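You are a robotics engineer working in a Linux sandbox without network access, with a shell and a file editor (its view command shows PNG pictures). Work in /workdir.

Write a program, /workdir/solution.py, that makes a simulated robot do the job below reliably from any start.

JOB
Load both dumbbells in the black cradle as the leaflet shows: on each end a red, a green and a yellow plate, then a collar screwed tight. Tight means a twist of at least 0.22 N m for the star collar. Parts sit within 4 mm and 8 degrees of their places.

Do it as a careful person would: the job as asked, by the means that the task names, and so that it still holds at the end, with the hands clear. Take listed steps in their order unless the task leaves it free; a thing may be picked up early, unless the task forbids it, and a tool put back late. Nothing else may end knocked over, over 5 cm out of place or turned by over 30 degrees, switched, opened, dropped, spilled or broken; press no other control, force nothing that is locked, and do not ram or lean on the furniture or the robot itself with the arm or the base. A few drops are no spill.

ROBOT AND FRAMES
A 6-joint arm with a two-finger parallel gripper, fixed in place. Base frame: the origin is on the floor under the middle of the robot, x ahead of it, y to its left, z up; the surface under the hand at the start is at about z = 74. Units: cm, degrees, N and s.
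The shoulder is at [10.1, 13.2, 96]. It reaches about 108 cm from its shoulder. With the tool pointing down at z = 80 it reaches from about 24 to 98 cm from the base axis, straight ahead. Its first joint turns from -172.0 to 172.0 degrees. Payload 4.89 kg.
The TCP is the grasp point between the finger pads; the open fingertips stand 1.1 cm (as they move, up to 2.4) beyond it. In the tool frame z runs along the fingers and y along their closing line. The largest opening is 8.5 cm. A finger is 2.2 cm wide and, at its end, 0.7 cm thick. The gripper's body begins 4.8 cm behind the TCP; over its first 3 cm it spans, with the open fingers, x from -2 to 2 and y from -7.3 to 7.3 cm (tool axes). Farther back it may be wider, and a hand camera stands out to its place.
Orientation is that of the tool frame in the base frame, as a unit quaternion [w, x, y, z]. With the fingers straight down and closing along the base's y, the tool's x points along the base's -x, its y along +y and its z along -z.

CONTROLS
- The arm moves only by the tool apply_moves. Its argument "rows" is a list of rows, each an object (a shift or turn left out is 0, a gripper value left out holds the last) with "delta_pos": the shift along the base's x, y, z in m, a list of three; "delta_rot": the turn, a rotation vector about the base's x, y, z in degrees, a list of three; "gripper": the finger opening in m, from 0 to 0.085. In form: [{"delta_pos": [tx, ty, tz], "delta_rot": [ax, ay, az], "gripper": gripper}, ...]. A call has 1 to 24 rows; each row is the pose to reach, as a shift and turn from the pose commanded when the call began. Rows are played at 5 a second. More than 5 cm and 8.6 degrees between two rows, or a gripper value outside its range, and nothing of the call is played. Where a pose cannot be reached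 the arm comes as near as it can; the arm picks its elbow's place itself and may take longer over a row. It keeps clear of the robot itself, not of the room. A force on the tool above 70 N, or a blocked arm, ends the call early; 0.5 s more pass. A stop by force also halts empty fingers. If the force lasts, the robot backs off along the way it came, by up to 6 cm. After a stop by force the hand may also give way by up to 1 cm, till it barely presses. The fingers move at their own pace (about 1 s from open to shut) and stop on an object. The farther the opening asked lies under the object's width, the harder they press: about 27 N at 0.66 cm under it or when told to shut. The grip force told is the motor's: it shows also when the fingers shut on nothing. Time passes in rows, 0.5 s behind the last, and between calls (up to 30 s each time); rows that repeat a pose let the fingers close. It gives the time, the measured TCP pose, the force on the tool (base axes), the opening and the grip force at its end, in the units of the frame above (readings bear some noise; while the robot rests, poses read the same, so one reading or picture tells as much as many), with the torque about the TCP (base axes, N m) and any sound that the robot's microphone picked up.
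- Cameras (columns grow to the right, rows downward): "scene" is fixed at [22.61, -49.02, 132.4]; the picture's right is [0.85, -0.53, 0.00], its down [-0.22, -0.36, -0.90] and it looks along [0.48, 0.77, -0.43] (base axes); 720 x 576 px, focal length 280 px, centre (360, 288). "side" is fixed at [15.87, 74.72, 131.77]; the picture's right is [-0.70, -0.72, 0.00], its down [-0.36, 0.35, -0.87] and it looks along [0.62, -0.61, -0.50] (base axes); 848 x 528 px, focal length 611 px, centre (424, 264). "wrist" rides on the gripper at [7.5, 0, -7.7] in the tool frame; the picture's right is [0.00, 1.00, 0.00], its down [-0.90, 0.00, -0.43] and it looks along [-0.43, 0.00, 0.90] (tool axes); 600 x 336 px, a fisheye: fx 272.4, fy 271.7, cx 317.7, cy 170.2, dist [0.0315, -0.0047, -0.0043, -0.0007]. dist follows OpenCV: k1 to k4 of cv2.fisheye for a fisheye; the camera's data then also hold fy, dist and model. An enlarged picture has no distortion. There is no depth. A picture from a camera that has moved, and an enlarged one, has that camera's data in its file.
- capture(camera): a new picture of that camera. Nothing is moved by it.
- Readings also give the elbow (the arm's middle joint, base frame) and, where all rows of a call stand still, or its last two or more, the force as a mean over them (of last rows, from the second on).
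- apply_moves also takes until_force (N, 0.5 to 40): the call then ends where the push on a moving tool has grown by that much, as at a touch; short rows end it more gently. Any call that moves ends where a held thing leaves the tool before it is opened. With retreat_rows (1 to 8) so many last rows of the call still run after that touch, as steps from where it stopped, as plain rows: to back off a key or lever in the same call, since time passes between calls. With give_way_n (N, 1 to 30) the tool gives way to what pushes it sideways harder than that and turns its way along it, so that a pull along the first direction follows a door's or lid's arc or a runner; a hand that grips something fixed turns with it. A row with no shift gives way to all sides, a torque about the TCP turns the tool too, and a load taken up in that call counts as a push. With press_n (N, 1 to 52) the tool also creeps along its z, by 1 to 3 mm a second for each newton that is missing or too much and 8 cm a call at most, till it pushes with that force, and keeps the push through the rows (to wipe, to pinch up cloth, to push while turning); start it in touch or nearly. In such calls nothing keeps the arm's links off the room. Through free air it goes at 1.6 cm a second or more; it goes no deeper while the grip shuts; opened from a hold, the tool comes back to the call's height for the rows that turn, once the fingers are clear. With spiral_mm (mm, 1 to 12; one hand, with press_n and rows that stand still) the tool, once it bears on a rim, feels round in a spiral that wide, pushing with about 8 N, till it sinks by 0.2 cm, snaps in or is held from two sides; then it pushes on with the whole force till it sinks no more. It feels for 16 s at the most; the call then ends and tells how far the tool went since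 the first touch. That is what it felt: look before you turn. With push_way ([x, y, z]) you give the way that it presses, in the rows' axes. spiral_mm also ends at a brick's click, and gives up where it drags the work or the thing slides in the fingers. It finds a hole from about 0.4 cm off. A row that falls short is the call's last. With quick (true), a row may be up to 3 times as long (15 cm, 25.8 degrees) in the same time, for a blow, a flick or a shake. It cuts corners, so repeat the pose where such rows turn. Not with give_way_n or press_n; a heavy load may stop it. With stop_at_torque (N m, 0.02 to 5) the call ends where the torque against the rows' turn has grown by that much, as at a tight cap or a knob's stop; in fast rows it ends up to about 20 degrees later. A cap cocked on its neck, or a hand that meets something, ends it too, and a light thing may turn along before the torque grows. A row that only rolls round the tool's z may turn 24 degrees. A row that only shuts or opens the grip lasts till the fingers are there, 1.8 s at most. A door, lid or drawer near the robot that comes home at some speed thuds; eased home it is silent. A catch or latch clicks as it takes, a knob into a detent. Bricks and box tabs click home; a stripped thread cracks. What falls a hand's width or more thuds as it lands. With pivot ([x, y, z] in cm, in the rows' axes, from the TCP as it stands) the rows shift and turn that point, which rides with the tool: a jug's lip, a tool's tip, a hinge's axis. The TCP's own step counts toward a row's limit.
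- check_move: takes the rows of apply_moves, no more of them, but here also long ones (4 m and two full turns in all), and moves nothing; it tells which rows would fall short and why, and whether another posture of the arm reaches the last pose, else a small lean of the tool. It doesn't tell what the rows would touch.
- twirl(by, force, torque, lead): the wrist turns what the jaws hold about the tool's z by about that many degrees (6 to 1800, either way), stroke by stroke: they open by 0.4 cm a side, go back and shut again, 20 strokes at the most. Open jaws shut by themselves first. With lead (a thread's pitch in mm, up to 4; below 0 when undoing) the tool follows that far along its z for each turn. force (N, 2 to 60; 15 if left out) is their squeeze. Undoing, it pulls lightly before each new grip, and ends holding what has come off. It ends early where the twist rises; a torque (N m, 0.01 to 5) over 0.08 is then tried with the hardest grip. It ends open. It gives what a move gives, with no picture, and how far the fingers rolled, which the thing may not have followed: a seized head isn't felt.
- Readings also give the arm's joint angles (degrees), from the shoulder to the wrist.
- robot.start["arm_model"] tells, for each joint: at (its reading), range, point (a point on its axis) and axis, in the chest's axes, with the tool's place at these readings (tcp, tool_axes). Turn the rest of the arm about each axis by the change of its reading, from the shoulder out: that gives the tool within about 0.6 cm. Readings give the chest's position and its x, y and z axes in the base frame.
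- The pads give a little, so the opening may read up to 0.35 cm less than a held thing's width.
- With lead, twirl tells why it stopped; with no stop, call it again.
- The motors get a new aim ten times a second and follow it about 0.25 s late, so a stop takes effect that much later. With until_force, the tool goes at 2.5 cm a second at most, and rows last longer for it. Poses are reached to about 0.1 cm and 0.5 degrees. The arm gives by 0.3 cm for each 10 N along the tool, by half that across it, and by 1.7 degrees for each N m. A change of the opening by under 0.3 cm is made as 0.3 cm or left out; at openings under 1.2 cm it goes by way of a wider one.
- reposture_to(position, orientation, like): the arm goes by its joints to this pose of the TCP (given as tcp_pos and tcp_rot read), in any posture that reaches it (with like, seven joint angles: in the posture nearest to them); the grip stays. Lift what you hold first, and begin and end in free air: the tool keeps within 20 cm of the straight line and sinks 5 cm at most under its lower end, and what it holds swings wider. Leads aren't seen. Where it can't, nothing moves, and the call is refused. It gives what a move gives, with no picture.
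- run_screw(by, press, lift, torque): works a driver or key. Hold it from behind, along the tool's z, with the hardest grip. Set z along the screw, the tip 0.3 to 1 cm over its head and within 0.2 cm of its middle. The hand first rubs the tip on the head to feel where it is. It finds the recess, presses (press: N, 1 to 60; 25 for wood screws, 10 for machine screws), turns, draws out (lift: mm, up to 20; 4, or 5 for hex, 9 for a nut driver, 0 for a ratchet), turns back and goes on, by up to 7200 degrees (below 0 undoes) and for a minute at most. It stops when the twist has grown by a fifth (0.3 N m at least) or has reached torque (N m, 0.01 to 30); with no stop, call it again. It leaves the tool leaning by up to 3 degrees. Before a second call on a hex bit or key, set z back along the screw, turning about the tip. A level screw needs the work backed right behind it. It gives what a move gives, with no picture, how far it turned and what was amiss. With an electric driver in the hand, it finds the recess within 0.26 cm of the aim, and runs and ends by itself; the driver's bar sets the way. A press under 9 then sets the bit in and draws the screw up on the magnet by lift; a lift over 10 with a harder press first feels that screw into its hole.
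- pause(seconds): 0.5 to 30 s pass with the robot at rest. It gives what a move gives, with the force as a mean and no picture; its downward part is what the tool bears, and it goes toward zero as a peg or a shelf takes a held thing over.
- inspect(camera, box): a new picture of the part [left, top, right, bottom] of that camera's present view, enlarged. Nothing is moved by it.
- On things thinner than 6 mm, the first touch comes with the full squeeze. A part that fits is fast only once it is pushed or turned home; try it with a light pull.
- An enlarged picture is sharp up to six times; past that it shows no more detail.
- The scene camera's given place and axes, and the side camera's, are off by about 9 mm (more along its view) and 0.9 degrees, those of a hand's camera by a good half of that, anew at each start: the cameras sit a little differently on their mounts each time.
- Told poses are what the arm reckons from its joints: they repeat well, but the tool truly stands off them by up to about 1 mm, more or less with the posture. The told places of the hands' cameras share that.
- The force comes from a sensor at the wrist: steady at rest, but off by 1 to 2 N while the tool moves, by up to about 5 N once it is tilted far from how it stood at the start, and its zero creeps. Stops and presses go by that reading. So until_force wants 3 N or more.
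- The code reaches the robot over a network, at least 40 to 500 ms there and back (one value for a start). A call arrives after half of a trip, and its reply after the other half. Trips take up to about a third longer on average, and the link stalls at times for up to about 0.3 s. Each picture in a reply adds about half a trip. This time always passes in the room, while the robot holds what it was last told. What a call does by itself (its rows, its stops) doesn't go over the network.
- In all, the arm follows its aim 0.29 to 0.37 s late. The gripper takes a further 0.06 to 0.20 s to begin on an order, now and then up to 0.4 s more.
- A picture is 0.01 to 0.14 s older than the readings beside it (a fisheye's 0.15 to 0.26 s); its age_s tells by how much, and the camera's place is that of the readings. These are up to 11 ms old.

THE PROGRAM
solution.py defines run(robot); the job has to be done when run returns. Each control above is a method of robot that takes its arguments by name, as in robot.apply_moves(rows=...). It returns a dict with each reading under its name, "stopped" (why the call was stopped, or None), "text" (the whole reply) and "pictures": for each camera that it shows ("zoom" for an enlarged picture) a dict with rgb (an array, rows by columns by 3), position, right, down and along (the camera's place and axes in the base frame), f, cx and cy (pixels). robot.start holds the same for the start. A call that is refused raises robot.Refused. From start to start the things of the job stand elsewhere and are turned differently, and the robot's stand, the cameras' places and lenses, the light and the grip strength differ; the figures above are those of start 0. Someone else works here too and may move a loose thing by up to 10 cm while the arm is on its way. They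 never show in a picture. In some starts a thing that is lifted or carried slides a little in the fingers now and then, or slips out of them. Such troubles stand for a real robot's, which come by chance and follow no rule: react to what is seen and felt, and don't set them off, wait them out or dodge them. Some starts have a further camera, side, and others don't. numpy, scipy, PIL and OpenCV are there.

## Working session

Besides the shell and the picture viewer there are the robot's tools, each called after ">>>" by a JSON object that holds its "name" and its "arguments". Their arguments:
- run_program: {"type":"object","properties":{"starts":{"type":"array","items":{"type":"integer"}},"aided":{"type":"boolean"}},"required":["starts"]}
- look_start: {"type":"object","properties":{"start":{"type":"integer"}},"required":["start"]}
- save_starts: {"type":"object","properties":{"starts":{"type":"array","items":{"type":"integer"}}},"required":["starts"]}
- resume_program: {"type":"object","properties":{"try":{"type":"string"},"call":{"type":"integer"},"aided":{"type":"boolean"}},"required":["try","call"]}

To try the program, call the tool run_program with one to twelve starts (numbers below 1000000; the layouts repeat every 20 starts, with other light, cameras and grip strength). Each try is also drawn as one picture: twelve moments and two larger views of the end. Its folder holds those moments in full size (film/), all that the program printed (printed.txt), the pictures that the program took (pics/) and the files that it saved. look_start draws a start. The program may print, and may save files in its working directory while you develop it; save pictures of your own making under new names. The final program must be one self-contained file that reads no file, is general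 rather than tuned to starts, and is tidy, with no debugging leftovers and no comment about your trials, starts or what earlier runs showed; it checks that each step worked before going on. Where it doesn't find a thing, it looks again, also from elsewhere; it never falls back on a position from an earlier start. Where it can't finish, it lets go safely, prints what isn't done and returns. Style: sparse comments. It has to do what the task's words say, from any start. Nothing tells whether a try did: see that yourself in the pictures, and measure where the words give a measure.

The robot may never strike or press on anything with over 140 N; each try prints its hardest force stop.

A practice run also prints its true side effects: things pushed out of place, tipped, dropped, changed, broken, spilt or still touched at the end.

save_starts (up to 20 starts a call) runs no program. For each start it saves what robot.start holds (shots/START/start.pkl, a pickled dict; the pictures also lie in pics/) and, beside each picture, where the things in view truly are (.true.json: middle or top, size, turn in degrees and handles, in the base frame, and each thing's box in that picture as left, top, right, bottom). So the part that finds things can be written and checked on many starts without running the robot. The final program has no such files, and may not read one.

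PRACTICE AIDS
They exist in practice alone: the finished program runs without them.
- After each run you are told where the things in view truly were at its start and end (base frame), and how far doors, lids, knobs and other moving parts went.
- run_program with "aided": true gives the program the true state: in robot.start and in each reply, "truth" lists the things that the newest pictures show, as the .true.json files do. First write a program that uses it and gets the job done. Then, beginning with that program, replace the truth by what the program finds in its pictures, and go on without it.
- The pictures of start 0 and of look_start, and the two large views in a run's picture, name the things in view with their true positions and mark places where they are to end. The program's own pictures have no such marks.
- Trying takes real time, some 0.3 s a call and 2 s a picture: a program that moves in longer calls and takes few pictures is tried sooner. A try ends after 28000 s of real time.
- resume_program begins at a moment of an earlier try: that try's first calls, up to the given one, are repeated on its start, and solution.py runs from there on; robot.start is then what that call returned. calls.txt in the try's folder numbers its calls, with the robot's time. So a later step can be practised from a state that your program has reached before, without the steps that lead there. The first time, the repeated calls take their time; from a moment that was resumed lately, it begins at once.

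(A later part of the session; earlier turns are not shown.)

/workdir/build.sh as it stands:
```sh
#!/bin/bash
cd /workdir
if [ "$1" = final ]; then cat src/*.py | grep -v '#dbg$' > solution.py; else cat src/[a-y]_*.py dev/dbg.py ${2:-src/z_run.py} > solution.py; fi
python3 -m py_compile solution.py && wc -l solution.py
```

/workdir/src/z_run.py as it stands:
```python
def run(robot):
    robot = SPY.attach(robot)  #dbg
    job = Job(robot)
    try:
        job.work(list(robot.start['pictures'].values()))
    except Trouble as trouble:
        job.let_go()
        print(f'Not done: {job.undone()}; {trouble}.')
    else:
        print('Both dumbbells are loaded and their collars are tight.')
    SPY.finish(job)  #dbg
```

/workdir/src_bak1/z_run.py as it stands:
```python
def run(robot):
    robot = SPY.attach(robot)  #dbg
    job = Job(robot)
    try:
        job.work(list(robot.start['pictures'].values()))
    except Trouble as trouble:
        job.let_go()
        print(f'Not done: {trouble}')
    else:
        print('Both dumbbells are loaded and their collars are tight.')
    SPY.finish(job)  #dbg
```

```bash
cd /workdir && sed -n 330,640p src/h_job.py; cat dev/ex11.py dev/ex12.py
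```

```text
        arm.travel(grasp.near, grasp.R, grasp.opening, rest=0)
        arm.go(grasp.p + short * unit(grasp.near - grasp.p), step=2, rest=2)
        now, _, found = fit_plate([arm.view()], plate, centre, axes, [0.15, 0.15, 0.15, 1, 1], (8, 6, 4, 3, 2))
        note('plate again', centre, now, found, truth=(arm, 'plate'))  #dbg
        if found < 0.25 or np.linalg.norm(now - centre) > 1:
            raise Trouble(f'a {plate.colour} plate has been moved')
        return now - centre

    def fetch_stray(self, k, end, grasp):
        """Lifts a plate that stands in no slot by its faces; gives its centre in the tool frame."""
        arm, bench = self.arm, self.bench
        plate, centre, axes = bench.strays[k]
        free_above = bench.room(centre).gap(swept(rim_balls(plate.radius, centre, axes), [2 * Z, 12 * Z])) > -0.3
        note('pinch', grasp.p, split_yaw(grasp.R), grasp.hold, free_above)  #dbg
        shift = self.approach_plate(plate, centre, axes, grasp, plate.radius - plate.tips + 1.5)
        arm.go(arm.p + shift)
        self.take(grasp.p + shift, grasp.R, plate.widths)
        bench.strays.pop(k)
        arm.go(arm.overhead(arm.p + 12 * Z, arm.R, 0) if free_above else grasp.near + Z, step=1.5)
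        R = hand(0, -self.plan_tilt(plate, end, hold=grasp.hold))
        arm.rise(28)
        arm.cross(arm.overhead(arm.p, R, 28), R, step=3)
        return grasp.hold

    def lay_on_edge(self, k):
        """Carries a lying plate by its wall to the table's edge, where its faces can be gripped."""
        arm, bench = self.arm, self.bench
        plate, centre, axes = bench.strays[k]
        room, flat, (edge, slope) = bench.room(centre), rot(X, 90), bench.edge
        grasp, _ = best_grasp(room, centre, wall_options(plate, axes), 0.8)
        if grasp is None:
            return self.drag_out(centre, axes, plate.radius, plate.thick)
        there = None
        for y in sorted(range(-40, 41, 2), key=lambda y: abs(y + 30)):
            spot = vec(edge + slope * y + OVERHANG_MARGIN, y, plate.thick / 2)
            if room.gap(rim_balls(plate.radius, spot, flat)) > 0.6 and self.plan_pinch(plate, spot, flat):
                options = [(R, grasp.hold, *rest) for R, _, *rest in wall_options(plate, flat)]
                there, _ = best_grasp(room, spot, options, 0.8)
                if there:
                    break
        if there is None:
            raise Trouble('there is no room on the edge of the table')
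        note('wall', grasp.p, split_yaw(grasp.R), grasp.hold, spot, split_yaw(there.R))  #dbg
        shift, way = self.approach_plate(plate, centre, axes, grasp, 4), unit(grasp.p - grasp.near)
        arm.go(grasp.p + shift - (plate.thick + 0.3) * way, step=2)
        self.feel_in(way, plate.thick + 0.3, plate.thick)
        self.close((plate.radius - 1.4, plate.radius - 0.3))
        note('wall grip', arm.opening, arm.force)  #dbg
        bench.strays.pop(k)
        arm.go(arm.p - 5 * way, step=1)
        self.set_down(there.p, there.R, grasp.opening)
        arm.go(arm.p + 4 * Z, step=1)
        bench.examine(plate, spot)

    def plate_in_hand(self, plate, hold):
        """Where the held plate's centre is; only a clear slide or swing in the pads counts."""
        arm, view, expected = self.arm, self.arm.view(PLATE_ZOOM), self.arm.at + self.arm.axes @ hold
        best, off = 0.4, np.zeros(3)
        for swing in (0, 25, -25, 50, -50):
            guess = arm.at + arm.axes @ (0.9 * Z + rot(Y, swing) @ (hold - 0.9 * Z))
            centre, _, found = fit_plate([view], plate, guess, arm.axes, [1, 0.2, 1, 1, 1], (30, 20, 12, 8, 5, 3, 2))
            note('plate in hand', centre - expected, found, truth=(arm, 'plate'))  #dbg
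            if found > best:
                best, off = found, centre - expected
            if found > 0.75:
                break
        self.check_hold()
        return expected + off * (abs(off) > (0.5, 0.3, 0.25))

    def load_plate(self, plate, end):
        arm, bench, (x, side) = self.arm, self.bench, end
        strays = [k for k, stray in enumerate(bench.strays) if stray[0] == plate]
        if strays:
            grasp = self.plan_pinch(*bench.strays[strays[0]])
            if grasp is None:
                return self.lay_on_edge(strays[0])
            hold = self.fetch_stray(strays[0], end, grasp)
        else:
            hold = self.fetch_racked(plate, end)
        start = BAR_HALF + 0.8 + plate.thick / 2
        goal, R = vec(x, side * start, AXIS_Z), arm.R
        ready = goal + side * 0.6 * Y - R @ hold
        above = ready + (plate.radius + 2.5) * Z
        if strays or arm.p[1] * side < 0:
            arm.travel(above, R, height=above[2] + 5, rest=0)
        else:
            arm.go(above, step=3, rest=0)
        arm.go(ready, step=3, rest=2)
        arm.go(arm.p + goal - self.plate_in_hand(plate, hold))
        y = arm.p[1]
        self.feel_in(-side * Y, 1.9, 1.45)
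        self.taken = None
        self.unsettled.add(side)
        depth = start - plate.release + (0.6 if plate is RED else 0)
        push = arm.press(vec(arm.p[0], y - side * depth, arm.p[2]), 11, 0.3)
        bench.loaded[end][plate] = start - side * (y - arm.at[1])
        note('home', push, bench.loaded[end][plate], arm.force, truth=(arm, 'plate'))  #dbg
        if push > 3:
            arm.move(arm.p + side * push / 70 * Y)
        self.release(plate.thick + 0.7)
        arm.go(arm.p + (plate.radius - plate.tips + 2.5) * Z, step=2)

    def settle(self, plate, side):
        """Looks at the newest plates of one side, and pushes home those that stand off."""
        self.bench.check_stacks(side)
        loose = [x for x in (-BAR_X, BAR_X) if self.bench.loaded[x, side].get(plate, 0) > plate.seat + 0.5]
        for x in loose:
            self.touch((x, side), plate.seat + plate.thick / 2 - 0.8, 11)
        if any(plate not in self.bench.loaded[x, side] for x in (BAR_X, -BAR_X)):
            raise Trouble(f'a {plate.colour} plate is not on its bar')
        if not loose:
            self.unsettled.discard(side)

    # ------------------------------------------------------------ collars

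    def fetch_collar(self, k, yaw, grasp):
        arm, bench = self.arm, self.bench
        p = bench.lying_collars[k]
        note('grasp', grasp.p, split_yaw(grasp.R), grasp.near - grasp.p, grasp.opening)  #dbg
        arm.travel(grasp.near, grasp.R, grasp.opening, rest=0)
        arm.go(grasp.p + 3.5 * unit(grasp.near - grasp.p), step=2, rest=2)
        now, turn, found = fit_collar(arm.view(), p, rot(Z, yaw), (0.3, 0.3, 6))
        note('collar again', p, now, turn, found, truth=(arm, 'collar'))  #dbg
        if found < 0.3 or np.linalg.norm(now - p) > 0.8 or abs(turn) > 10:
            raise Trouble('a collar has been moved')
        self.take(grasp.p + (now - p) / 2, grasp.R, COLLAR_WIDTHS)
        bench.lying_collars.pop(k)
        arm.go(grasp.near, step=2)

    def fit_to_mount(self, p):
        """Whether a collar at p can be taken for mounting once the plates are on, however it is turned."""
        room = self.bench.room(p, finished=True)
        return all(best_grasp(room, p, mounting_options(yaw), 1)[1] > 0.6 for yaw in (0, 20, 40))

    def bring_out_collar(self, k):
        """Moves a collar to an open spot."""
        arm, bench = self.arm, self.bench
        p, yaw = bench.refind_collar(k)
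        room = bench.room(p)
        grasp, _ = best_grasp(room, p, moving_options(yaw))
        if grasp is None:
            return self.drag_out(p, rot(X, 90), COLLAR_TIPS / 2, COLLAR_H)
        heading = split_yaw(grasp.R)[0]
        options = [(rot(Z, yaw - heading) @ grasp.R, grasp.hold, 7.0, Z, abs(yaw - heading) / 600)
                   for yaw in range(-150, 151, 30)]
        for spot in filter(self.fit_to_mount, bench.free_spots()[:12]):
            there, _ = best_grasp(room, spot, options)
            if there:
                self.fetch_collar(k, yaw, grasp)
                self.set_down(there.p, there.R, 7.0)
                bench.lying_collars.append(spot)
                return arm.go(there.near)
        raise Trouble('there is no open spot for a collar')

    def collar_in_hand(self, hold):
        """The held collar's centre in the tool frame; only a clear slide along the pads changes it."""
        arm, up = self.arm, Z @ hand(0, COLLAR_LEAN)
        slide = np.cross(up, Y)
        centre, _, found = fit_collar(arm.view(COLLAR_ZOOM), arm.at + arm.axes @ hold,
                                      arm.axes @ np.array([Y, slide, up]).T, (0.1, 0.5, 6))
        off = ((centre - arm.at) @ arm.axes - hold) @ slide
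        note('collar in hand', off, found, hold, truth=(arm, 'collar'))  #dbg
        self.check_hold()
        return hold + off * slide * (found > 0.4 and abs(off) > 0.25)

    def mount_collar(self, end):
        arm, bench, side = self.arm, self.bench, end[1]
        spanner = Spanner(arm, bench.room(finished=True), end)
        if not bench.lying_collars:
            raise Trouble('a collar was not found')
        shift = self.stack_top(end) - (COLLAR_SEAT - COLLAR_H / 2)
        k = int(np.argmax([side * p[1] for p in bench.lying_collars]))
        p, yaw = bench.refind_collar(k)
        grasp, _ = best_grasp(bench.room(p), p, mounting_options(yaw, -90 * side))
        if grasp is None:
            return self.bring_out_collar(k)
        self.fetch_collar(k, yaw, grasp)
        ready = BAR_HALF + min(shift, 0.3) + 0.6 + COLLAR_H / 2
        arm.travel(*spanner.above)
        arm.go(*spanner.pose(spanner.first, ready)[:2], rest=2)
        spanner.hold = self.collar_in_hand(grasp.hold)
        arm.go(*spanner.pose(spanner.first, ready)[:2])
        self.feel_in(-side * Y, 2.0, 0.8, spanner.start)
        self.taken = None
        bench.collared.append(end)
        self.screw_home(end, spanner, COLLAR_SEAT + shift)

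    def resume_collar(self, end):
        """Goes on with a collar that is on its thread already."""
        spanner = Spanner(self.arm, self.bench.room(finished=True), end)
        seat = self.stack_top(end) + COLLAR_H / 2
        spanner.out = seat + self.collar_gap(end, seat)
        self.arm.travel(*spanner.above, 7.0)
        self.arm.go(*spanner.pose(spanner.last, spanner.out + 2)[:2])
        self.arm.go(*spanner.pose(spanner.last, spanner.out)[:2], step=1)
        self.screw_home(end, spanner, seat)

    def screw_home(self, end, spanner, seat):
        spanner.tighten(seat)
        self.arm.go(self.arm.p + end[1] * 2.5 * Y, step=1)
        self.arm.go(*spanner.above, step=2)
        if self.collar_gap(end, self.stack_top(end) + COLLAR_H / 2) > 0.4:
            raise Trouble('a collar stands off its plates')
        self.tight.add(end)

    def stack_top(self, end):
        """How far out the outer face of an end's last plate is seen."""
        self.bench.check_stacks(end[1])
        if YELLOW not in self.bench.loaded[end]:
            raise Trouble('a plate is not on its bar')
        return self.bench.loaded[end][YELLOW] + YELLOW.thick / 2

    def collar_gap(self, end, seat):
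        """How far a collar stands off its seat, by a light touch."""
        gap = self.touch(end, seat - 0.3, 4) - COLLAR_H / 2 - seat
        note('collar gap', gap)  #dbg
        if gap < -0.8:
            self.bench.collared.remove(end)
            raise Trouble('a collar is not on its bar')
        return gap

    def check_dumbbell(self, x):
        """Looks whether all plates of a dumbbell are on it and drawn together."""
        length = sum(self.stack_top((x, side)) for side in (1, -1))
        note('length', x, length, self.bench.loaded[x, 1], self.bench.loaded[x, -1])  #dbg
        if length > 2 * COLLAR_SEAT - COLLAR_H + 0.6:
            self.tight -= {(x, 1), (x, -1)}
            raise Trouble('the plates of a dumbbell are not drawn together')
        self.checked.add(x)

    # ------------------------------------------------------------ all of it

    def next_step(self):
        """The first thing that the leaflet asks for and that is not done yet, as (step, arguments...)."""
        bench = self.bench
        for x in (BAR_X, -BAR_X):
            if x not in bench.cradled:
                return self.lay_bar, x
            if abs(bench.cradled[x]) > 0.42:
                return self.shift_bar, x
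        for plate, side in product(PLATES, (1, -1)):
            ends = [(BAR_X, side), (-BAR_X, side)]
            for end in ends:
                if plate not in bench.loaded[end]:
                    return self.load_plate, plate, end
            if side in self.unsettled and all(list(bench.loaded[end])[-1] == plate for end in ends):
                return self.settle, plate, side
        for end in ENDS:
            if end not in self.tight:
                return self.resume_collar if end in bench.collared else self.mount_collar, end
        for x in (BAR_X, -BAR_X):
            if x not in self.checked:
                return self.check_dumbbell, x
        return None

    def attempt(self, step, *arguments):
        """Runs a step; after any trouble in it, frees the hand and takes stock anew."""
        try:
            note('STEP', step.__name__, arguments)  #dbg
            step(*arguments)
        except Trouble as trouble:
            note('TROUBLE', trouble)  #dbg
            self.trouble = str(trouble)
            self.let_go()
            self.bench.survey()

    def work(self, pictures):
        bench = self.bench
        try:
            bench.locate(pictures)
        except Trouble:
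            bench.locate(bench.look_round() + pictures)
        for turn in range(7):
            cramped = [k for k, p in enumerate(bench.lying_collars) if not self.fit_to_mount(p)]
            if not cramped:
                break
            self.attempt(self.bring_out_collar, cramped[turn % len(cramped)])
        tries = Counter()
        while step := self.next_step():
            tries[step] += 1
            if tries[step] > 9:
                raise Trouble(self.trouble or 'a step makes no headway')
            self.attempt(*step)
        self.arm.travel(vec(-18, 0, 30), DOWN, 8.5)

    def undone(self):
        bench = self.bench
        plates = sum(len(PLATES) - len(stack) for stack in bench.loaded.values())
        return (f'{2 - len(bench.cradled)} bar(s) to lay in, {plates} plate(s) to load, '
                f'{len(ENDS) - len(self.tight)} collar(s) to tighten')


def chaos(job, rng, kinds, chance):
    arm=job.arm; play=arm.play; close=job.close; st={'fuse':None}
    def close2(widths):
        close(widths)
        kind='plate' if widths[1]<2 else 'bar' if widths==BAR_WIDTHS else 'collar' if widths==COLLAR_WIDTHS else 'wall'
        st['fuse']=None
        if kind in kinds and rng.random()<chance and not st.get('last'):
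            st['fuse']=rng.integers(4,24 if kind=='plate' else 45); st['aside']=rng.random()<0.4
        st['last']=st['fuse'] is not None or (st.get('last') and kind=='wall')
    def play2(poses,**o):
        if job.taken is None or o: st['fuse']=None
        if st['fuse'] is not None:
            if st['fuse']<len(poses):
                k=st['fuse']; st['fuse']=None
                if st['aside']:
                    play(poses); arm.rise(24); arm.go(vec(rng.uniform(-12,-6),np.sign(arm.p[1])*rng.uniform(20,33),arm.p[2])); arm.go(arm.p-(arm.p[2]-12)*Z,rot(X,rng.choice([-20,20]))@arm.R); arm.grip(arm.opening+1.5)
                else:
                    play(poses[:k]+[(p,R,arm.opening+1) for p,R,_ in poses[k:k+3]])
                arm.read(arm.robot.pause(seconds=2)); arm.grip(0); note('CHAOS drop',arm.p,st['aside']); arm.fault='dropped on purpose'; arm.sync(); return False
            st['fuse']-=len(poses)
        return play(poses,**o)
    arm.play=play2; job.close=close2
def run(robot):
    robot = SPY.attach(robot)
    job = Job(robot)
    seed=int(np.asarray(robot.start['pictures']['wrist']['rgb']).sum())
    chaos(job,np.random.default_rng(seed),CHAOS[0],CHAOS[1])
    if CHAOS[2]:
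        def stop(end): raise KeyboardInterrupt
        job.mount_collar=stop
    try:
        job.work(list(robot.start['pictures'].values()))
    except Trouble as trouble:
        job.let_go()
        print(f'Not done: {job.undone()}; {trouble}.')
    except KeyboardInterrupt: print('plates done')
    else:
        print('Both dumbbells are loaded and their collars are tight.')
    SPY.finish(job)
CHAOS=(('plate',),0.4,True)
def undo_test(job,end):
    arm=job.arm; sp=Spanner(arm,job.bench.room(finished=True),end); out=job.stack_top(end)+COLLAR_H/2
    arm.travel(*sp.above,7.0); arm.go(*sp.pose(sp.first,out+2)[:2]); arm.go(*sp.pose(sp.first,out)[:2],step=1)
    s=np.sign(sp.last-sp.first); turns=[sp.last-s*k*1.5 for k in range(0,20)]; idle=[]
    for t in arc(sp.first,turns[-1]): sp.play([sp.pose(t,out,7.0)])
    for t in turns[::-1]:
        sp.play([sp.pose(t,out,7.0)]); idle.insert(0,(sp.twist(),arm.force[2]))
    sp.play([sp.pose(sp.last,out,7.0)]*2+[sp.pose(sp.last,out,0)])
    sink=0.4; tw=[]; ld=[]
    for _ in range(3):
        sp.play([sp.pose(sp.last,out,0,sink)]); sink=np.clip(sink+(18-arm.force[2]+idle[0][1])/45,0,1)
    for t,(z,f) in zip(turns,idle):
        sp.play([sp.pose(t,out,0,sink)]); tw.append(sp.twist()-z); ld.append(arm.force[2]-f)
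    note('UNDO',end,np.array(tw),np.mean(ld))
    sp.play([sp.pose(turns[-1],out,0)]); arm.grip(7.0); arm.go(arm.p+end[1]*2.5*Y,step=1); arm.go(*sp.above,step=2)
def run(robot):
    robot = SPY.attach(robot)
    job = Job(robot)
    try:
        job.work(list(robot.start['pictures'].values()))
        for end in ENDS: undo_test(job,end)
        note('resume test'); job.tight.clear(); job.checked.clear()
        while step:=job.next_step(): job.attempt(*step)
        job.arm.travel(vec(-18, 0, 30), DOWN, 8.5)
    except Trouble as trouble:
        job.let_go()
        print(f'Not done: {job.undone()}; {trouble}.')
    else:
        print('Both dumbbells are loaded and their collars are tight.')
    SPY.finish(job)
```

```bash
cd /workdir && ./build.sh && ls runs | tail -12
```

```text
1910 solution.py
018_start17
018_start4
018_start5
018_start6
018_start7
018_start9
019_start10
019_start18
019_start7
019_start9
020_start10
021_start10
```

>>> {"name": "run_program", "arguments": {"starts": [10,19,13,16], "aided": true}}

```text
start 10: the program ran to its end; ended at 3534 s after 1841 calls; force stops 0; side effects: none; picture: runs/022_start10/film.png
truly, at the start (base frame, cm): dumbbell bar middle [63.7, -29.7, 76.1], turned 131.0 degrees; large red plate middle [81.8, -33.5, 80.3], turned 0.0 degrees; medium green plate middle [84.9, -30.4, 79.6], turned 0.0 degrees; small yellow plate middle [78.6, -36.6, 78.6], turned 0.0 degrees; large red plate middle [69.3, -45.9, 80.3], turned 0.0 degrees; medium green plate middle [75.5, -39.7, 79.6], turned 0.0 degrees; small yellow plate middle [72.4, -42.8, 78.6], turned 0.0 degrees; dumbbell bar middle [24.4, -69.7, 76.1], turned 65.0 degrees; large red plate middle [35.5, -79.7, 80.3], turned 0.0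 degrees; medium green plate middle [38.6, -76.6, 79.6], turned 0.0 degrees; small yellow plate middle [41.7, -73.5, 78.6], turned 0.0 degrees; large red plate middle [32.4, -82.9, 80.3], turned 0.0 degrees; medium green plate middle [29.3, -86.0, 79.6], turned 0.0 degrees; small yellow plate middle [26.2, -89.1, 78.6], turned 0.0 degrees; star collar middle [34.5, -52.9, 74.9], turned -91.0 degrees; star collar middle [69.7, -58.4, 74.9], turned -107.0 degrees
truly, at the end (base frame, cm): dumbbell bar middle [45.1, -49.7, 84.5], turned -45.0 degrees; large red plate middle [50.4, -44.4, 84.4], turned 135.0 degrees; medium green plate middle [51.3, -43.4, 84.4], turned 135.0 degrees; small yellow plate middle [52.2, -42.5, 84.4], turned 135.0 degrees; large red plate middle [60.3, -54.3, 84.4], turned -45.0 degrees; medium green plate middle [61.2, -53.3, 84.4], turned -45.0 degrees; small yellow plate middle [62.1, -52.5, 84.4], turned -45.0 degrees; dumbbell bar middle [55.0, -59.6, 84.5], turned -45.0 degrees; large red plate middle [49.7, -64.9, 84.4], turned -45.0 degrees; medium green plate middle [48.7, -65.8, 84.4], turned 135.0 degrees; small yellow plate middle [47.9, -66.7, 84.4], turned 135.0 degrees; large red plate middle [39.8, -55.0, 84.4], turned 135.0 degrees; medium green plate middle [38.8, -56.0, 84.4], turned 135.0 degrees; small yellow plate middle [38.0, -56.8, 84.4], turned 135.0 degrees; star collar middle [16.9, -65.2, 74.9], turned -135.0 degrees; star collar middle [63.1, -51.5, 84.4], turned -45.0 degrees
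Not done: 0 bar(s) to lay in, 0 plate(s) to load, 4 collar(s) to tighten; the collar does not come tight.

start 19: the program ran to its end; ended at 2234 s after 1071 calls; force stops 0; side effects: none; picture: runs/022_start19/film.png
truly, at the start (base frame, cm): dumbbell bar middle [66.3, 35.6, 76.1], turned 179.0 degrees; large red plate middle [86.5, 44.1, 80.3], turned 0.0 degrees; medium green plate middle [86.5, 48.5, 79.6], turned 0.0 degrees; small yellow plate middle [86.5, 39.7, 78.6], turned 0.0 degrees; large red plate middle [86.5, 26.5, 80.3], turned 0.0 degrees; medium green plate middle [86.5, 35.3, 79.6], turned 0.0 degrees; small yellow plate middle [86.5, 30.9, 78.6], turned 0.0 degrees; dumbbell bar middle [63.4, -14.5, 76.1], turned 74.0 degrees; large red plate middle [86.5, -21.3, 80.3], turned 0.0 degrees; medium green plate middle [86.5, -16.9, 79.6], turned 0.0 degrees; small yellow plate middle [86.5, -12.5, 78.6], turned 0.0 degrees; large red plate middle [86.5, -25.7, 80.3], turned 0.0 degrees; medium green plate middle [86.5, -30.1, 79.6], turned 0.0 degrees; small yellow plate middle [86.5, -34.5, 78.6], turned 0.0 degrees; star collar middle [90.4, -5.8, 74.9], turned 49.0 degrees; star collar middle [60.8, 17.5, 74.9], turned -10.0 degrees
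truly, at the end (base frame, cm): dumbbell bar middle [86.0, 6.7, 84.5], turned 0.0 degrees; large red plate middle [72.0, 14.2, 84.4], turned 0.0 degrees; medium green plate middle [72.0, 15.6, 84.4], turned 0.0 degrees; small yellow plate middle [72.0, 16.8, 84.4], turned 0.0 degrees; large red plate middle [86.0, 14.2, 84.4], turned 0.0 degrees; medium green plate middle [86.0, 15.6, 84.4], turned 0.0 degrees; small yellow plate middle [86.0, 16.8, 84.4], turned 0.0 degrees; dumbbell bar middle [72.0, 6.7, 84.5], turned 0.0 degrees; large red plate middle [85.9, -0.8, 84.5], turned 0.0 degrees; medium green plate middle [85.9, -2.1, 84.4], turned 0.0 degrees; small yellow plate middle [85.9, -3.3, 84.5], turned 0.0 degrees; large red plate middle [72.0, -0.8, 84.4], turned 0.0 degrees; medium green plate middle [72.0, -2.1, 84.4], turned 0.0 degrees; small yellow plate middle [72.0, -3.3, 84.4], turned 0.0 degrees; star collar middle [86.0, 18.2, 84.5], turned 0.0 degrees; star collar middle [72.0, -4.8, 84.5], turned -180.0 degrees
Both dumbbells are loaded and their collars are tight.

start 13: the program ran to its end; ended at 2069 s after 782 calls; force stops 0; side effects: none; picture: runs/022_start13/film.png
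truly, at the start (base frame, cm): dumbbell bar middle [60.2, 19.5, 76.1], turned -168.0 degrees; large red plate middle [81.5, 29.1, 80.3], turned 0.0 degrees; medium green plate middle [81.5, 33.5, 79.6], turned 0.0 degrees; small yellow plate middle [81.5, 24.7, 78.6], turned 0.0 degrees; large red plate middle [81.5, 11.5, 80.3], turned 0.0 degrees; medium green plate middle [81.5, 20.3, 79.6], turned 0.0 degrees; small yellow plate middle [81.5, 15.9, 78.6], turned 0.0 degrees; dumbbell bar middle [59.1, -37.8, 76.1], turned 96.0 degrees; large red plate middle [81.5, -36.3, 80.3], turned 0.0 degrees; medium green plate middle [81.5, -31.9, 79.6], turned 0.0 degrees; small yellow plate middle [81.5, -27.5, 78.6], turned 0.0 degrees; large red plate middle [81.5, -40.7, 80.3], turned 0.0 degrees; medium green plate middle [81.5, -45.1, 79.6], turned 0.0 degrees; small yellow plate middle [81.5, -49.5, 78.6], turned 0.0 degrees; star collar middle [56.7, -16.2, 74.9], turned 74.0 degrees; star collar middle [56.5, -1.2, 74.9], turned 136.0 degrees
truly, at the end (base frame, cm): dumbbell bar middle [81.0, -8.2, 84.5], turned 0.0 degrees; large red plate middle [66.9, -0.3, 84.5], turned -180.0 degrees; medium green plate middle [66.9, 1.0, 84.5], turned -180.0 degrees; small yellow plate middle [66.9, 2.2, 84.5], turned -180.0 degrees; large red plate middle [80.9, -0.7, 84.4], turned 180.0 degrees; medium green plate middle [81.0, 0.7, 84.4], turned 180.0 degrees; small yellow plate middle [81.0, 1.9, 84.4], turned 180.0 degrees; dumbbell bar middle [67.0, -7.8, 84.5], turned 180.0 degrees; large red plate middle [80.9, -15.7, 84.5], turned 180.0 degrees; medium green plate middle [80.9, -17.0, 84.5], turned 180.0 degrees; small yellow plate middle [80.9, -18.2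, 84.5], turned 180.0 degrees; large red plate middle [66.9, -15.3, 84.5], turned -180.0 degrees; medium green plate middle [66.9, -16.7, 84.5], turned -180.0 degrees; small yellow plate middle [67.0, -17.9, 84.6], turned -180.0 degrees; star collar middle [67.0, -19.3, 84.5], turned -180.0 degrees; star collar middle [67.0, 3.7, 84.5], turned 180.0 degrees
Both dumbbells are loaded and their collars are tight.

start 16: the program ran to its end; ended at 1968 s after 938 calls; force stops 0; side effects: none; picture: runs/022_start16/film.png
truly, at the start (base frame, cm): dumbbell bar middle [57.4, 13.9, 76.1], turned -168.0 degrees; large red plate middle [81.5, 24.1, 80.3], turned 0.0 degrees; medium green plate middle [81.5, 28.5, 79.6], turned 0.0 degrees; small yellow plate middle [81.5, 19.7, 78.6], turned 0.0 degrees; large red plate middle [81.5, 6.5, 80.3], turned 0.0 degrees; medium green plate middle [81.5, 15.3, 79.6], turned 0.0 degrees; small yellow plate middle [81.5, 10.9, 78.6], turned 0.0 degrees; dumbbell bar middle [56.7, -42.5, 76.1], turned 85.0 degrees; large red plate middle [81.5, -41.3, 80.3], turned 0.0 degrees; medium green plate middle [81.5, -36.9, 79.6], turned 0.0 degrees; small yellow plate middle [81.5, -32.5, 78.6], turned 0.0 degrees; large red plate middle [81.5, -45.7, 80.3], turned 0.0 degrees; medium green plate middle [81.5, -50.1, 79.6], turned 0.0 degrees; small yellow plate middle [81.5, -54.5, 78.6], turned 0.0 degrees; star collar middle [68.1, -31.4, 74.9], turned 34.0 degrees; star collar middle [84.5, -0.8, 74.9], turned 72.0 degrees
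truly, at the end (base frame, cm): dumbbell bar middle [81.0, -13.3, 84.5], turned 180.0 degrees; large red plate middle [66.9, -5.7, 84.5], turned -180.0 degrees; medium green plate middle [66.9, -4.3, 84.5], turned -180.0 degrees; small yellow plate middle [66.9, -3.1, 84.5], turned 180.0 degrees; large red plate middle [81.0, -5.8, 84.4], turned -180.0 degrees; medium green plate middle [81.0, -4.4, 84.4], turned 0.0 degrees; small yellow plate middle [81.0, -3.2, 84.4], turned 180.0 degrees; dumbbell bar middle [67.0, -13.2, 84.5], turned 180.0 degrees; large red plate middle [80.9, -20.8, 84.5], turned 180.0 degrees; medium green plate middle [80.9, -22.1, 84.5], turned 180.0 degrees; small yellow plate middle [80.9, -23.3, 84.5], turned 180.0 degrees; large red plate middle [66.9, -20.7, 84.5], turned -180.0 degrees; medium green plate middle [66.9, -22.0, 84.5], turned -180.0 degrees; small yellow plate middle [66.9, -23.2, 84.5], turned -180.0 degrees; star collar middle [81.0, -24.8, 84.5], turned -180.0 degrees; star collar middle [67.0, -1.7, 84.5], turned 180.0 degrees
Both dumbbells are loaded and their collars are tight.
```

```bash
cd /workdir; for s in 10 19 13 16; do echo == $s; grep "TROUBLE\|!!\|wrench\|STEP mount\|STEP resume\|collar gap" runs/022_start$s/log.txt | cut -c1-150 | head -70; done
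```

```text
== 10
 223  319.1    !! stopped in row 5: the held thing left the tool; the commanded pose is now the measured one | sound: None
 223  319.1 TROUBLE stopped in row 5: the held thing left the tool; the commanded pose is now the measured one
 273  408.8    !! stopped in row 5: the held thing left the tool; the commanded pose is now the measured one | sound: None
 273  408.8 TROUBLE stopped in row 5: the held thing left the tool; the commanded pose is now the measured one
 455  803.3    !! stopped in row 6: the held thing left the tool; the commanded pose is now the measured one | sound: None
 455  803.3 TROUBLE stopped in row 6: the held thing left the tool; the commanded pose is now the measured one
 708 1325.8 STEP mount_collar ((7.00 1))
 738 1389.5 TROUBLE the collar is not on the bar
 753 1416.7 STEP resume_collar ((7.00 1))
 759 1436.6 collar gap -1.26
 759 1436.6 TROUBLE a collar is not on its bar
 774 1463.0 STEP mount_collar ((7.00 1))
 816 1567.1 TROUBLE the collar is not on the bar
 831 1595.1 STEP resume_collar ((7.00 1))
 837 1615.4 collar gap -1.19
 837 1615.4 TROUBLE a collar is not on its bar
 852 1642.0 STEP mount_collar ((7.00 1))
 942 1881.5 wrench 11.25 [-0.07 0.09 -0.01 0.17 0.11 0.02 0.05 -0.05] 5.16 T bench [6.87 11.29 10.53] tool [-0.75 -0.01 1.49] yaw 135.0 tilt 90
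 960 1911.7 wrench 11.25 [0.10 0.01 0.03 0.03 -0.02 0.18 0.13 -0.02] 5.13 T bench [6.87 11.29 10.53] tool [-0.76 -0.02 1.39] yaw -45.0 tilt 90
 978 1941.0 wrench 11.25 [-0.04 -0.01 0.03 0.05 0.06 0.02 0.03 0.08] 5.21 T bench [6.80 11.36 10.53] tool [-0.75 -0.08 1.34] yaw -45.0 tilt 90
 996 1970.1 wrench 11.25 [-0.02 0.08 0.10 0.17 0.09 0.08 0.11 0.01] 5.16 T bench [6.87 11.29 10.53] tool [-0.73 -0.02 1.42] yaw -46.0 tilt 90
1014 1999.5 wrench 11.25 [-0.03 0.06 0.13 0.06 0.08 0.16 0.04 -0.00] 5.13 T bench [6.80 11.36 10.53] tool [-0.72 -0.04 1.33] yaw 135.0 tilt 90
1032 2028.9 wrench 11.25 [0.04 0.04 -0.03 0.01 0.09 0.19 0.06 0.07] 5.16 T bench [6.80 11.36 10.53] tool [-0.68 -0.06 1.35] yaw 135.0 tilt 90
1050 2058.3 wrench 11.25 [0.03 0.18 0.05 0.17 0.01 -0.04 0.08 0.02] 5.16 T bench [6.87 11.29 10.53] tool [-0.70 -0.00 1.41] yaw 135.0 tilt 90
1068 2087.6 wrench 11.25 [0.07 0.11 0.00 0.05 0.08 0.10 0.07 0.04] 5.13 T bench [6.80 11.36 10.53] tool [-0.62 -0.02 1.34] yaw -45.0 tilt 90
1086 2116.9 wrench 11.25 [-0.02 0.10 0.13 0.11 0.03 0.15 -0.04 0.04] 5.21 T bench [6.80 11.36 10.53] tool [-0.69 -0.06 1.30] yaw -45.0 tilt 90
1104 2146.2 wrench 11.25 [0.08 0.04 0.18 0.09 0.09 0.18 0.14 0.09] 5.21 T bench [6.87 11.29 10.53] tool [-0.71 0.01 1.39] yaw -45.0 tilt 90
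1105 2148.8 TROUBLE the collar does not come tight
1120 2175.7 STEP resume_collar ((7.00 1))
1128 2197.8 collar gap 0.12
1155 2252.1 wrench 11.22 [0.03 0.07 0.02 0.11 0.14 0.12 0.05 -0.02] 5.72 T bench [6.94 11.36 10.63] tool [-0.69 0.04 1.30] yaw 136.0 tilt 90
1173 2281.6 wrench 11.22 [0.06 0.10 0.04 -0.01 0.01 0.08 -0.01 0.08] 5.72 T bench [6.87 11.43 10.53] tool [-0.63 -0.07 1.27] yaw -45.0 tilt 90
1191 2310.9 wrench 11.22 [0.05 0.15 0.00 0.04 0.05 0.01 0.05 0.08] 5.67 T bench [6.94 11.36 10.53] tool [-0.53 0.01 1.35] yaw -45.0 tilt 90
1209 2340.8 wrench 11.22 [0.11 0.12 0.08 0.01 0.14 -0.08 0.05 -0.02] 5.40 T bench [6.80 11.36 10.73] tool [-0.89 0.02 1.08] yaw -42.0 tilt 91
1227 2371.1 wrench 11.22 [0.06 0.06 0.17 0.05 0.11 0.00 0.06 0.09] 5.13 T bench [6.87 11.29 10.53] tool [-0.63 -0.05 1.36] yaw 135.0 tilt 90
1245 2400.8 wrench 11.22 [0.05 -0.04 0.13 0.08 0.08 0.08 0.06 0.11] 5.16 T bench [6.87 11.29 10.53] tool [-0.61 -0.07 1.45] yaw 135.0 tilt 90
1263 2430.5 wrench 11.22 [0.08 0.03 0.17 0.00 0.06 0.06 0.12 -0.06] 5.16 T bench [6.87 11.29 10.53] tool [-0.60 -0.05 1.46] yaw 135.0 tilt 90
1281 2460.6 wrench 11.22 [0.03 0.09 0.09 0.06 0.14 0.22 0.11 0.13] 5.13 T bench [6.87 11.29 10.53] tool [-0.60 -0.04 1.42] yaw -45.0 tilt 90
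1299 2491.0 wrench 11.22 [0.01 0.06 0.17 0.03 0.10 0.13 0.17 0.07] 5.21 T bench [6.87 11.29 10.53] tool [-0.62 -0.05 1.40] yaw -45.0 tilt 90
1317 2520.6 wrench 11.22 [0.05 0.04 0.09 0.14 -0.01 0.00 0.12 0.13] 5.16 T bench [6.87 11.29 10.53] tool [-0.60 -0.06 1.44] yaw -45.0 tilt 90
1318 2523.1 TROUBLE the collar does not come tight
1333 2550.4 STEP resume_collar ((7.00 1))
1341 2572.2 collar gap 0.12
1368 2627.4    !! stopped in row 3: the arm was blocked (forearm on something outside); the commanded pose is now the measured one | sound: None
1368 2627.4 TROUBLE stopped in row 3: the arm was blocked (forearm on something outside); the commanded pose is now the measured one
1383 2654.7 STEP resume_collar ((7.00 1))
1390 2675.3 collar gap 0.09
1417 2730.0    !! stopped in row 3: the arm was blocked (forearm on something outside); the commanded pose is now the measured one | sound: None
1417 2730.0 TROUBLE stopped in row 3: the arm was blocked (forearm on something outside); the commanded pose is now the measured one
1434 2764.4 STEP resume_collar ((7.00 1))
1441 2782.3 collar gap 0.10
1468 2838.2    !! stopped in row 3: the arm was blocked (forearm on something outside); the commanded pose is now the measured one | sound: None
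1468 2838.2 TROUBLE stopped in row 3: the arm was blocked (forearm on something outside); the commanded pose is now the measured one
1485 2872.8 STEP resume_collar ((7.00 1))
1493 2892.5 collar gap 0.11
1520 2946.7 wrench 11.25 [0.05 0.04 0.01 0.06 0.05 0.18 0.05 0.07] 5.67 T bench [6.94 11.36 10.53] tool [-0.67 -0.02 1.26] yaw -43.0 tilt 90
1538 2977.8    !! stopped in row 3: the arm was blocked (forearm on something outside); the commanded pose is now the measured one | sound: None
1538 2977.8 TROUBLE stopped in row 3: the arm was blocked (forearm on something outside); the commanded pose is now the measured one
1553 3005.4 STEP resume_collar ((7.00 1))
1561 3027.8 collar gap 0.07
1588 3081.5 wrench 11.28 [0.12 -0.02 0.16 0.04 0.08 0.09 0.17 -0.00] 5.67 T bench [6.94 11.36 10.63] tool [-0.62 -0.03 1.34] yaw 135.0 tilt 90
1606 3111.6    !! stopped in row 3: the arm was blocked (forearm on something outside); the commanded pose is now the measured one | sound: None
1606 3111.6 TROUBLE stopped in row 3: the arm was blocked (forearm on something outside); the commanded pose is now the measured one
1627 3156.5 STEP resume_collar ((7.00 1))
1634 3175.0 collar gap 0.09
1661 3228.9 wrench 11.25 [0.05 0.04 0.06 0.04 0.05 0.08 0.07 0.03] 5.21 T bench [6.94 11.36 10.53] tool [-0.65 -0.03 1.30] yaw 135.0 tilt 90
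1679 3259.0 wrench 11.25 [0.07 0.04 0.09 -0.03 0.06 0.10 0.08 0.01] 5.13 T bench [6.94 11.36 10.63] tool [-0.61 0.03 1.34] yaw -45.0 tilt 90
1697 3288.3 wrench 11.25 [0.05 0.02 -0.04 0.07 0.13 0.07 0.08 0.07] 5.21 T bench [6.87 11.29 10.53] tool [-0.64 -0.04 1.38] yaw -45.0 tilt 90
1715 3318.6 wrench 11.25 [0.07 0.15 0.14 0.04 0.02 0.03 0.13 0.03] 5.21 T bench [6.87 11.29 10.53] tool [-0.62 -0.06 1.37] yaw -46.0 tilt 90
1733 3348.8 wrench 11.25 [0.04 0.13 0.13 0.06 0.17 0.13 0.12 0.10] 5.13 T bench [6.87 11.29 10.53] tool [-0.63 -0.06 1.41] yaw 135.0 tilt 90
== 19
 376  566.5    !! stopped in row 5: the held thing left the tool; the commanded pose is now the measured one | sound: None
 376  566.5 TROUBLE stopped in row 5: the held thing left the tool; the commanded pose is now the measured one
 398  607.9    !! stopped in row 5: the held thing left the tool; the commanded pose is now the measured one | sound: None
 398  607.9 TROUBLE stopped in row 5: the held thing left the tool; the commanded pose is now the measured one
 627 1072.1 STEP mount_collar ((7.00 1))
 720 1346.5 wrench 11.25 [0.36 0.19 0.26 0.39 0.23 0.40 0.18] 5.67 T bench [6.75 11.25 10.60] tool [-0.98 -0.09 1.02] yaw 9.0 tilt 89
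 736 1373.7 wrench 11.25 [-0.22 0.28 0.36 0.27 0.51 0.26 0.39] 5.12 T bench [6.95 11.25 10.50] tool [-0.81 0.01 1.26] yaw 0.0 tilt 90
 748 1401.1 collar gap 0.03
 748 1401.1 STEP mount_collar ((-7.00 1))
 829 1640.0 wrench 11.27 [0.25 0.36 0.38 0.42 0.37 0.51 0.29 0.23] 5.12
 842 1668.7 collar gap 0.01
 842 1668.7 STEP mount_collar ((7.00 -1))
 922 1885.2 wrench 11.77 [0.05 0.10 0.16 0.05 0.02 0.02 0.17 0.05] 5.15
 940 1914.0 wrench 11.77 [-0.03 0.11 0.32 0.35 0.33 0.32 0.24 0.53] 5.15
 952 1940.8 collar gap -0.02
 952 1940.8 STEP mount_collar ((-7.00 -1))
1031 2160.6 wrench 11.81 [0.07 0.04 0.01 -0.01 0.04 0.05 0.02 0.06] 5.12 T bench [-7.05 -11.75 10.50] tool [-0.78 0.01 1.27] yaw 180.0 tilt 90
1049 2189.2 wrench 11.81 [0.01 0.06 0.25 0.28 0.22 0.37 0.30 0.41] 5.15 T bench [-7.05 -11.75 10.50] tool [-0.76 0.02 1.37] yaw -180.0 tilt 90
1061 2216.0 collar gap -0.02
== 13
 390  876.5 STEP mount_collar ((7.00 1))
 472 1136.3 wrench 11.33 [0.29 0.43 0.35 0.46 0.33 0.42 0.35 0.46] 5.12
 483 1164.9 collar gap -0.09
 483 1164.9 STEP mount_collar ((-7.00 1))
 566 1426.9 wrench 11.57 [0.43 0.24 0.35 0.31 0.49 0.31 0.48 0.30] 5.15 T bench [-7.06 11.40 10.52] tool [-0.90 0.03 1.44] yaw -3.0 tilt 90
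 578 1457.6 collar gap -0.11
 578 1457.6 STEP mount_collar ((7.00 -1))
 662 1715.8 wrench 11.85 [0.30 0.30 0.24 0.32 0.29 0.33 0.38 0.32] 5.15
 674 1745.7 collar gap 0.04
 674 1745.7 STEP mount_collar ((-7.00 -1))
 760 2017.6 wrench 11.55 [0.32 0.31 0.31 0.31 0.32 0.34 0.26 0.34] 5.15 T bench [-7.06 -11.40 10.52] tool [-0.89 -0.00 1.44] yaw -180.0 tilt 90
 772 2048.2 collar gap 0.03
== 16
  91  111.2 TROUBLE a collar has been moved
 528  914.4 STEP mount_collar ((7.00 1))
 611 1140.5 wrench 11.27 [0.44 0.32 0.44 0.36 0.43 0.22 0.38 0.39] 5.15
 623 1166.9 collar gap -0.01
 623 1166.9 STEP mount_collar ((-7.00 1))
 705 1385.2 wrench 11.29 [-0.00 0.10 0.22 0.25 0.36 0.34 0.47 0.24] 5.15 T bench [-7.00 11.25 10.47] tool [-0.77 -0.02 1.38] yaw 0.0 tilt 90
 718 1413.0 collar gap 0.02
 718 1413.0 STEP mount_collar ((7.00 -1))
 801 1637.5 wrench 11.79 [-0.02 0.12 0.34 0.25 0.41 0.21 0.39 0.17] 5.15 T bench [7.00 -11.75 10.47] tool [-0.76 0.01 1.37] yaw 180.0 tilt 90
 819 1664.7 wrench 11.79 [0.32 0.29 0.38 0.27 0.43 0.29 0.41 0.24] 5.15 T bench [7.00 -11.75 10.47] tool [-0.81 -0.02 1.48] yaw -180.0 tilt 90
 831 1690.6 collar gap -0.06
 831 1690.6 STEP mount_collar ((-7.00 -1))
 915 1923.7 wrench 11.78 [0.42 0.35 0.41 0.26 0.48 0.35 0.47 0.34] 5.12
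 928 1951.2 collar gap -0.05
```

```bash
cd /workdir && grep -v "shot\|cradled\|racks\| stack" runs/022_start10/log.txt | awk '$1>=700 && $1<=945' | cut -c1-220
```

```text
 704 1317.5 touched (7.00 -1) 9.80 10.74 [1.39 -8.27 5.05]
 705 1319.5 STEP settle (yellow -1)
 708 1325.8 STEP mount_collar ((7.00 1))
 712 1332.8 collar ((0.48 [-10.67 19.79 0.90] 26.29) (0.73 [-15.82 36.89 0.90] 1.80) (0.46 [-8.91 15.05 0.90] 9.46))
 713 1332.8 grasp [-15.80 36.18 2.31] (-88.20 [0.00 0.96 -0.00]) [0.00 0.00 9.00] 7.00
 717 1342.6 collar again [-15.82 36.89 0.90] [-15.94 36.97 0.90] -2.17 0.64
 720 1349.9 take 5.75 [0.27 1.20 4.96]
 726 1363.3 collar in hand 0.16 0.57 [-0.75 0.00 1.39]
 732 1374.6 feel_in [0.00 0.00 0.00] 1.03 0.80 [0.38 5.96 4.03]
 735 1381.0 started 13.03 [7.03 0.00 10.47] -30.00 45.00 [-2.67 5.29 1.39] [-0.85 2.25 -0.10] 3.04
 738 1389.5 TROUBLE the collar is not on the bar
 753 1416.7 stock () ((0.63 [-8.63 14.97 0.90] 11.07) (0.59 [-16.08 -31.05 0.90] 30.23) (0.53 [-10.64 19.57 0.90] -7.73))
 753 1416.7 STEP resume_collar ((7.00 1))
 758 1434.7 touched (7.00 1) 10.92 10.86 [-0.75 1.05 -0.37]
 759 1436.6 collar gap -1.26
 759 1436.6 TROUBLE a collar is not on its bar
 774 1463.0 stock () ((0.62 [-8.61 15.00 0.90] 10.35) (0.59 [-16.11 -31.03 0.90] -29.95) (0.53 [-10.61 19.57 0.90] -6.29) (0.48 [21.52 9.02 0.90] 23.86))
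 774 1463.0 STEP mount_collar ((7.00 1))
 778 1473.2 collar ((0.69 [-8.69 15.01 0.90] 12.29) (0.47 [-10.65 19.57 0.90] -4.93) (0.42 [-15.95 -30.72 0.90] 30.54))
 779 1473.2 grasp [-10.59 20.28 2.31] (85.07 [-0.00 0.96 0.00]) [0.00 0.00 9.00] 7.00
 783 1482.9 collar again [-10.65 19.57 0.90] [-10.86 19.55 0.90] -1.77 0.68 T bench [-8.82 15.11 1.03] tool [-1.03 -2.24 6.83] yaw 86.0 tilt 0
 786 1490.2 take 5.89 [-1.77 3.85 0.44]
 793 1507.9 collar in hand -0.05 0.62 [-0.75 0.00 1.39]
 796 1516.2 feel_in [0.00 0.00 0.00] 1.77 0.80 [1.28 4.83 -0.58]
 799 1522.5 started 12.44 [7.08 0.00 10.52] -30.00 45.00 [-2.69 3.40 2.03] [-0.81 1.92 1.03] 1.48
 803 1533.8 feel_in [0.09 0.00 -0.04] 1.77 0.80 [0.27 4.51 -0.71]
 806 1540.3 started 12.22 [7.17 0.00 10.48] -30.00 45.00 [-2.90 5.04 0.92] [-0.61 2.33 -0.24] 2.70
 810 1551.6 feel_in [0.00 0.00 0.30] 1.89 0.80 [-0.89 3.27 -0.87]
 813 1557.9 started 12.22 [7.08 0.00 10.81] -30.00 45.00 [-6.54 6.18 -0.69] [-1.07 2.47 -0.47] 3.71
 816 1567.1 TROUBLE the collar is not on the bar
 831 1595.1 stock () ((0.67 [-8.62 15.02 0.90] 10.08) (0.58 [-16.11 -31.04 0.90] 90.10) (0.47 [22.14 8.46 0.90] 24.74))
 831 1595.1 STEP resume_collar ((7.00 1))
 836 1613.5 touched (7.00 1) 10.94 10.95 [-0.51 0.75 -0.49]
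 837 1615.4 collar gap -1.19
 837 1615.4 TROUBLE a collar is not on its bar
 852 1642.0 stock () ((0.67 [-8.60 15.00 0.90] 10.19) (0.61 [-16.01 -31.16 0.90] 29.63) (0.49 [21.85 14.70 0.90] -27.26) (0.49 [22.12 8.44 0.90] 25.27))
 852 1642.0 STEP mount_collar ((7.00 1))
 856 1652.0 collar ((0.58 [-16.00 -30.91 0.90] 29.98) (0.66 [-8.63 15.01 0.90] 10.14) (0.47 [22.00 14.76 0.90] -23.07))
 857 1652.0 grasp [-8.75 15.70 2.31] (100.14 [-0.00 0.96 0.00]) [0.00 0.00 9.00] 7.00
 861 1662.2 collar again [-8.63 15.01 0.90] [-8.74 14.98 0.90] -0.07 0.75 T bench [-8.82 15.11 1.03] tool [-3.54 0.08 3.20] yaw 86.0 tilt 0
 864 1669.4 take 5.72 [-1.55 2.77 -0.42]
 871 1687.4 collar in hand -0.26 0.42 [-0.75 0.00 1.39] T bench [6.87 14.40 10.63] tool [-0.80 -0.12 1.24] yaw -23.0 tilt 112
 877 1697.2 feel_in [0.00 0.00 0.00] 0.18 0.80 [-0.80 4.62 -0.63]
 883 1706.8 feel_in [-0.08 0.00 -0.06] 0.34 0.80 [-1.22 4.43 -2.09]
 892 1722.5 feel_in [-0.13 0.00 -0.15] 1.56 0.80 [-3.66 5.70 -1.43]
 895 1728.9 started 12.47 [6.91 0.00 10.43] -30.00 45.00 [-0.03 4.90 1.94] [-0.39 -0.84 2.57] 5.74 T bench [7.02 13.13 10.33] tool [-0.63 -0.06 1.21] yaw 61.0 tilt 104
 899 1740.8 stroke 12.52 0.03 T bench [7.09 12.92 10.43] tool [-0.37 -0.10 1.49] yaw 105.0 tilt 102
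 901 1749.9 stroke 12.42 0.01 T bench [7.23 12.91 10.73] tool [-0.52 0.13 1.44] yaw 107.0 tilt 79
 903 1759.0 stroke 12.32 0.04 T bench [6.87 12.70 10.53] tool [-0.57 -0.37 1.12] yaw 141.0 tilt 97
 905 1768.0 stroke 12.22 0.01 T bench [6.87 12.56 10.53] tool [-0.41 -0.10 1.28] yaw -55.0 tilt 90
 907 1777.2 stroke 12.12 0.06 T bench [6.80 12.35 10.53] tool [-0.56 -0.19 1.27] yaw -47.0 tilt 90
 909 1785.4 stroke 12.02 0.04 T bench [6.80 12.21 10.53] tool [-0.66 0.01 1.13] yaw -45.0 tilt 90
 911 1793.7 stroke 11.92 -0.02 T bench [6.80 12.07 10.53] tool [-0.62 -0.05 1.11] yaw 135.0 tilt 90
 913 1801.7 stroke 11.82 -0.02 T bench [6.87 11.85 10.53] tool [-0.76 0.01 1.24] yaw 135.0 tilt 90
 915 1810.3 stroke 11.72 0.01 T bench [6.87 11.71 10.53] tool [-0.71 -0.02 1.45] yaw 135.0 tilt 90
 917 1818.6 stroke 11.62 -0.00 T bench [6.80 11.50 10.53] tool [-0.87 -0.02 1.30] yaw -45.0 tilt 90
 919 1826.8 stroke 11.52 0.02 T bench [6.80 11.36 10.53] tool [-0.94 -0.03 1.37] yaw -45.0 tilt 90
 921 1835.8 stroke 11.42 0.05 T bench [6.87 11.29 10.53] tool [-0.99 -0.01 1.59] yaw -45.0 tilt 90
 923 1845.0 stroke 11.32 0.08 T bench [6.87 11.29 10.53] tool [-0.88 -0.02 1.48] yaw 135.0 tilt 90
 925 1854.0 stroke 11.22 0.13 T bench [6.87 11.29 10.53] tool [-0.76 0.01 1.48] yaw 135.0 tilt 90
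 942 1881.5 wrench 11.25 [-0.07 0.09 -0.01 0.17 0.11 0.02 0.05 -0.05] 5.16 T bench [6.87 11.29 10.53] tool [-0.75 -0.01 1.49] yaw 135.0 tilt 90
```

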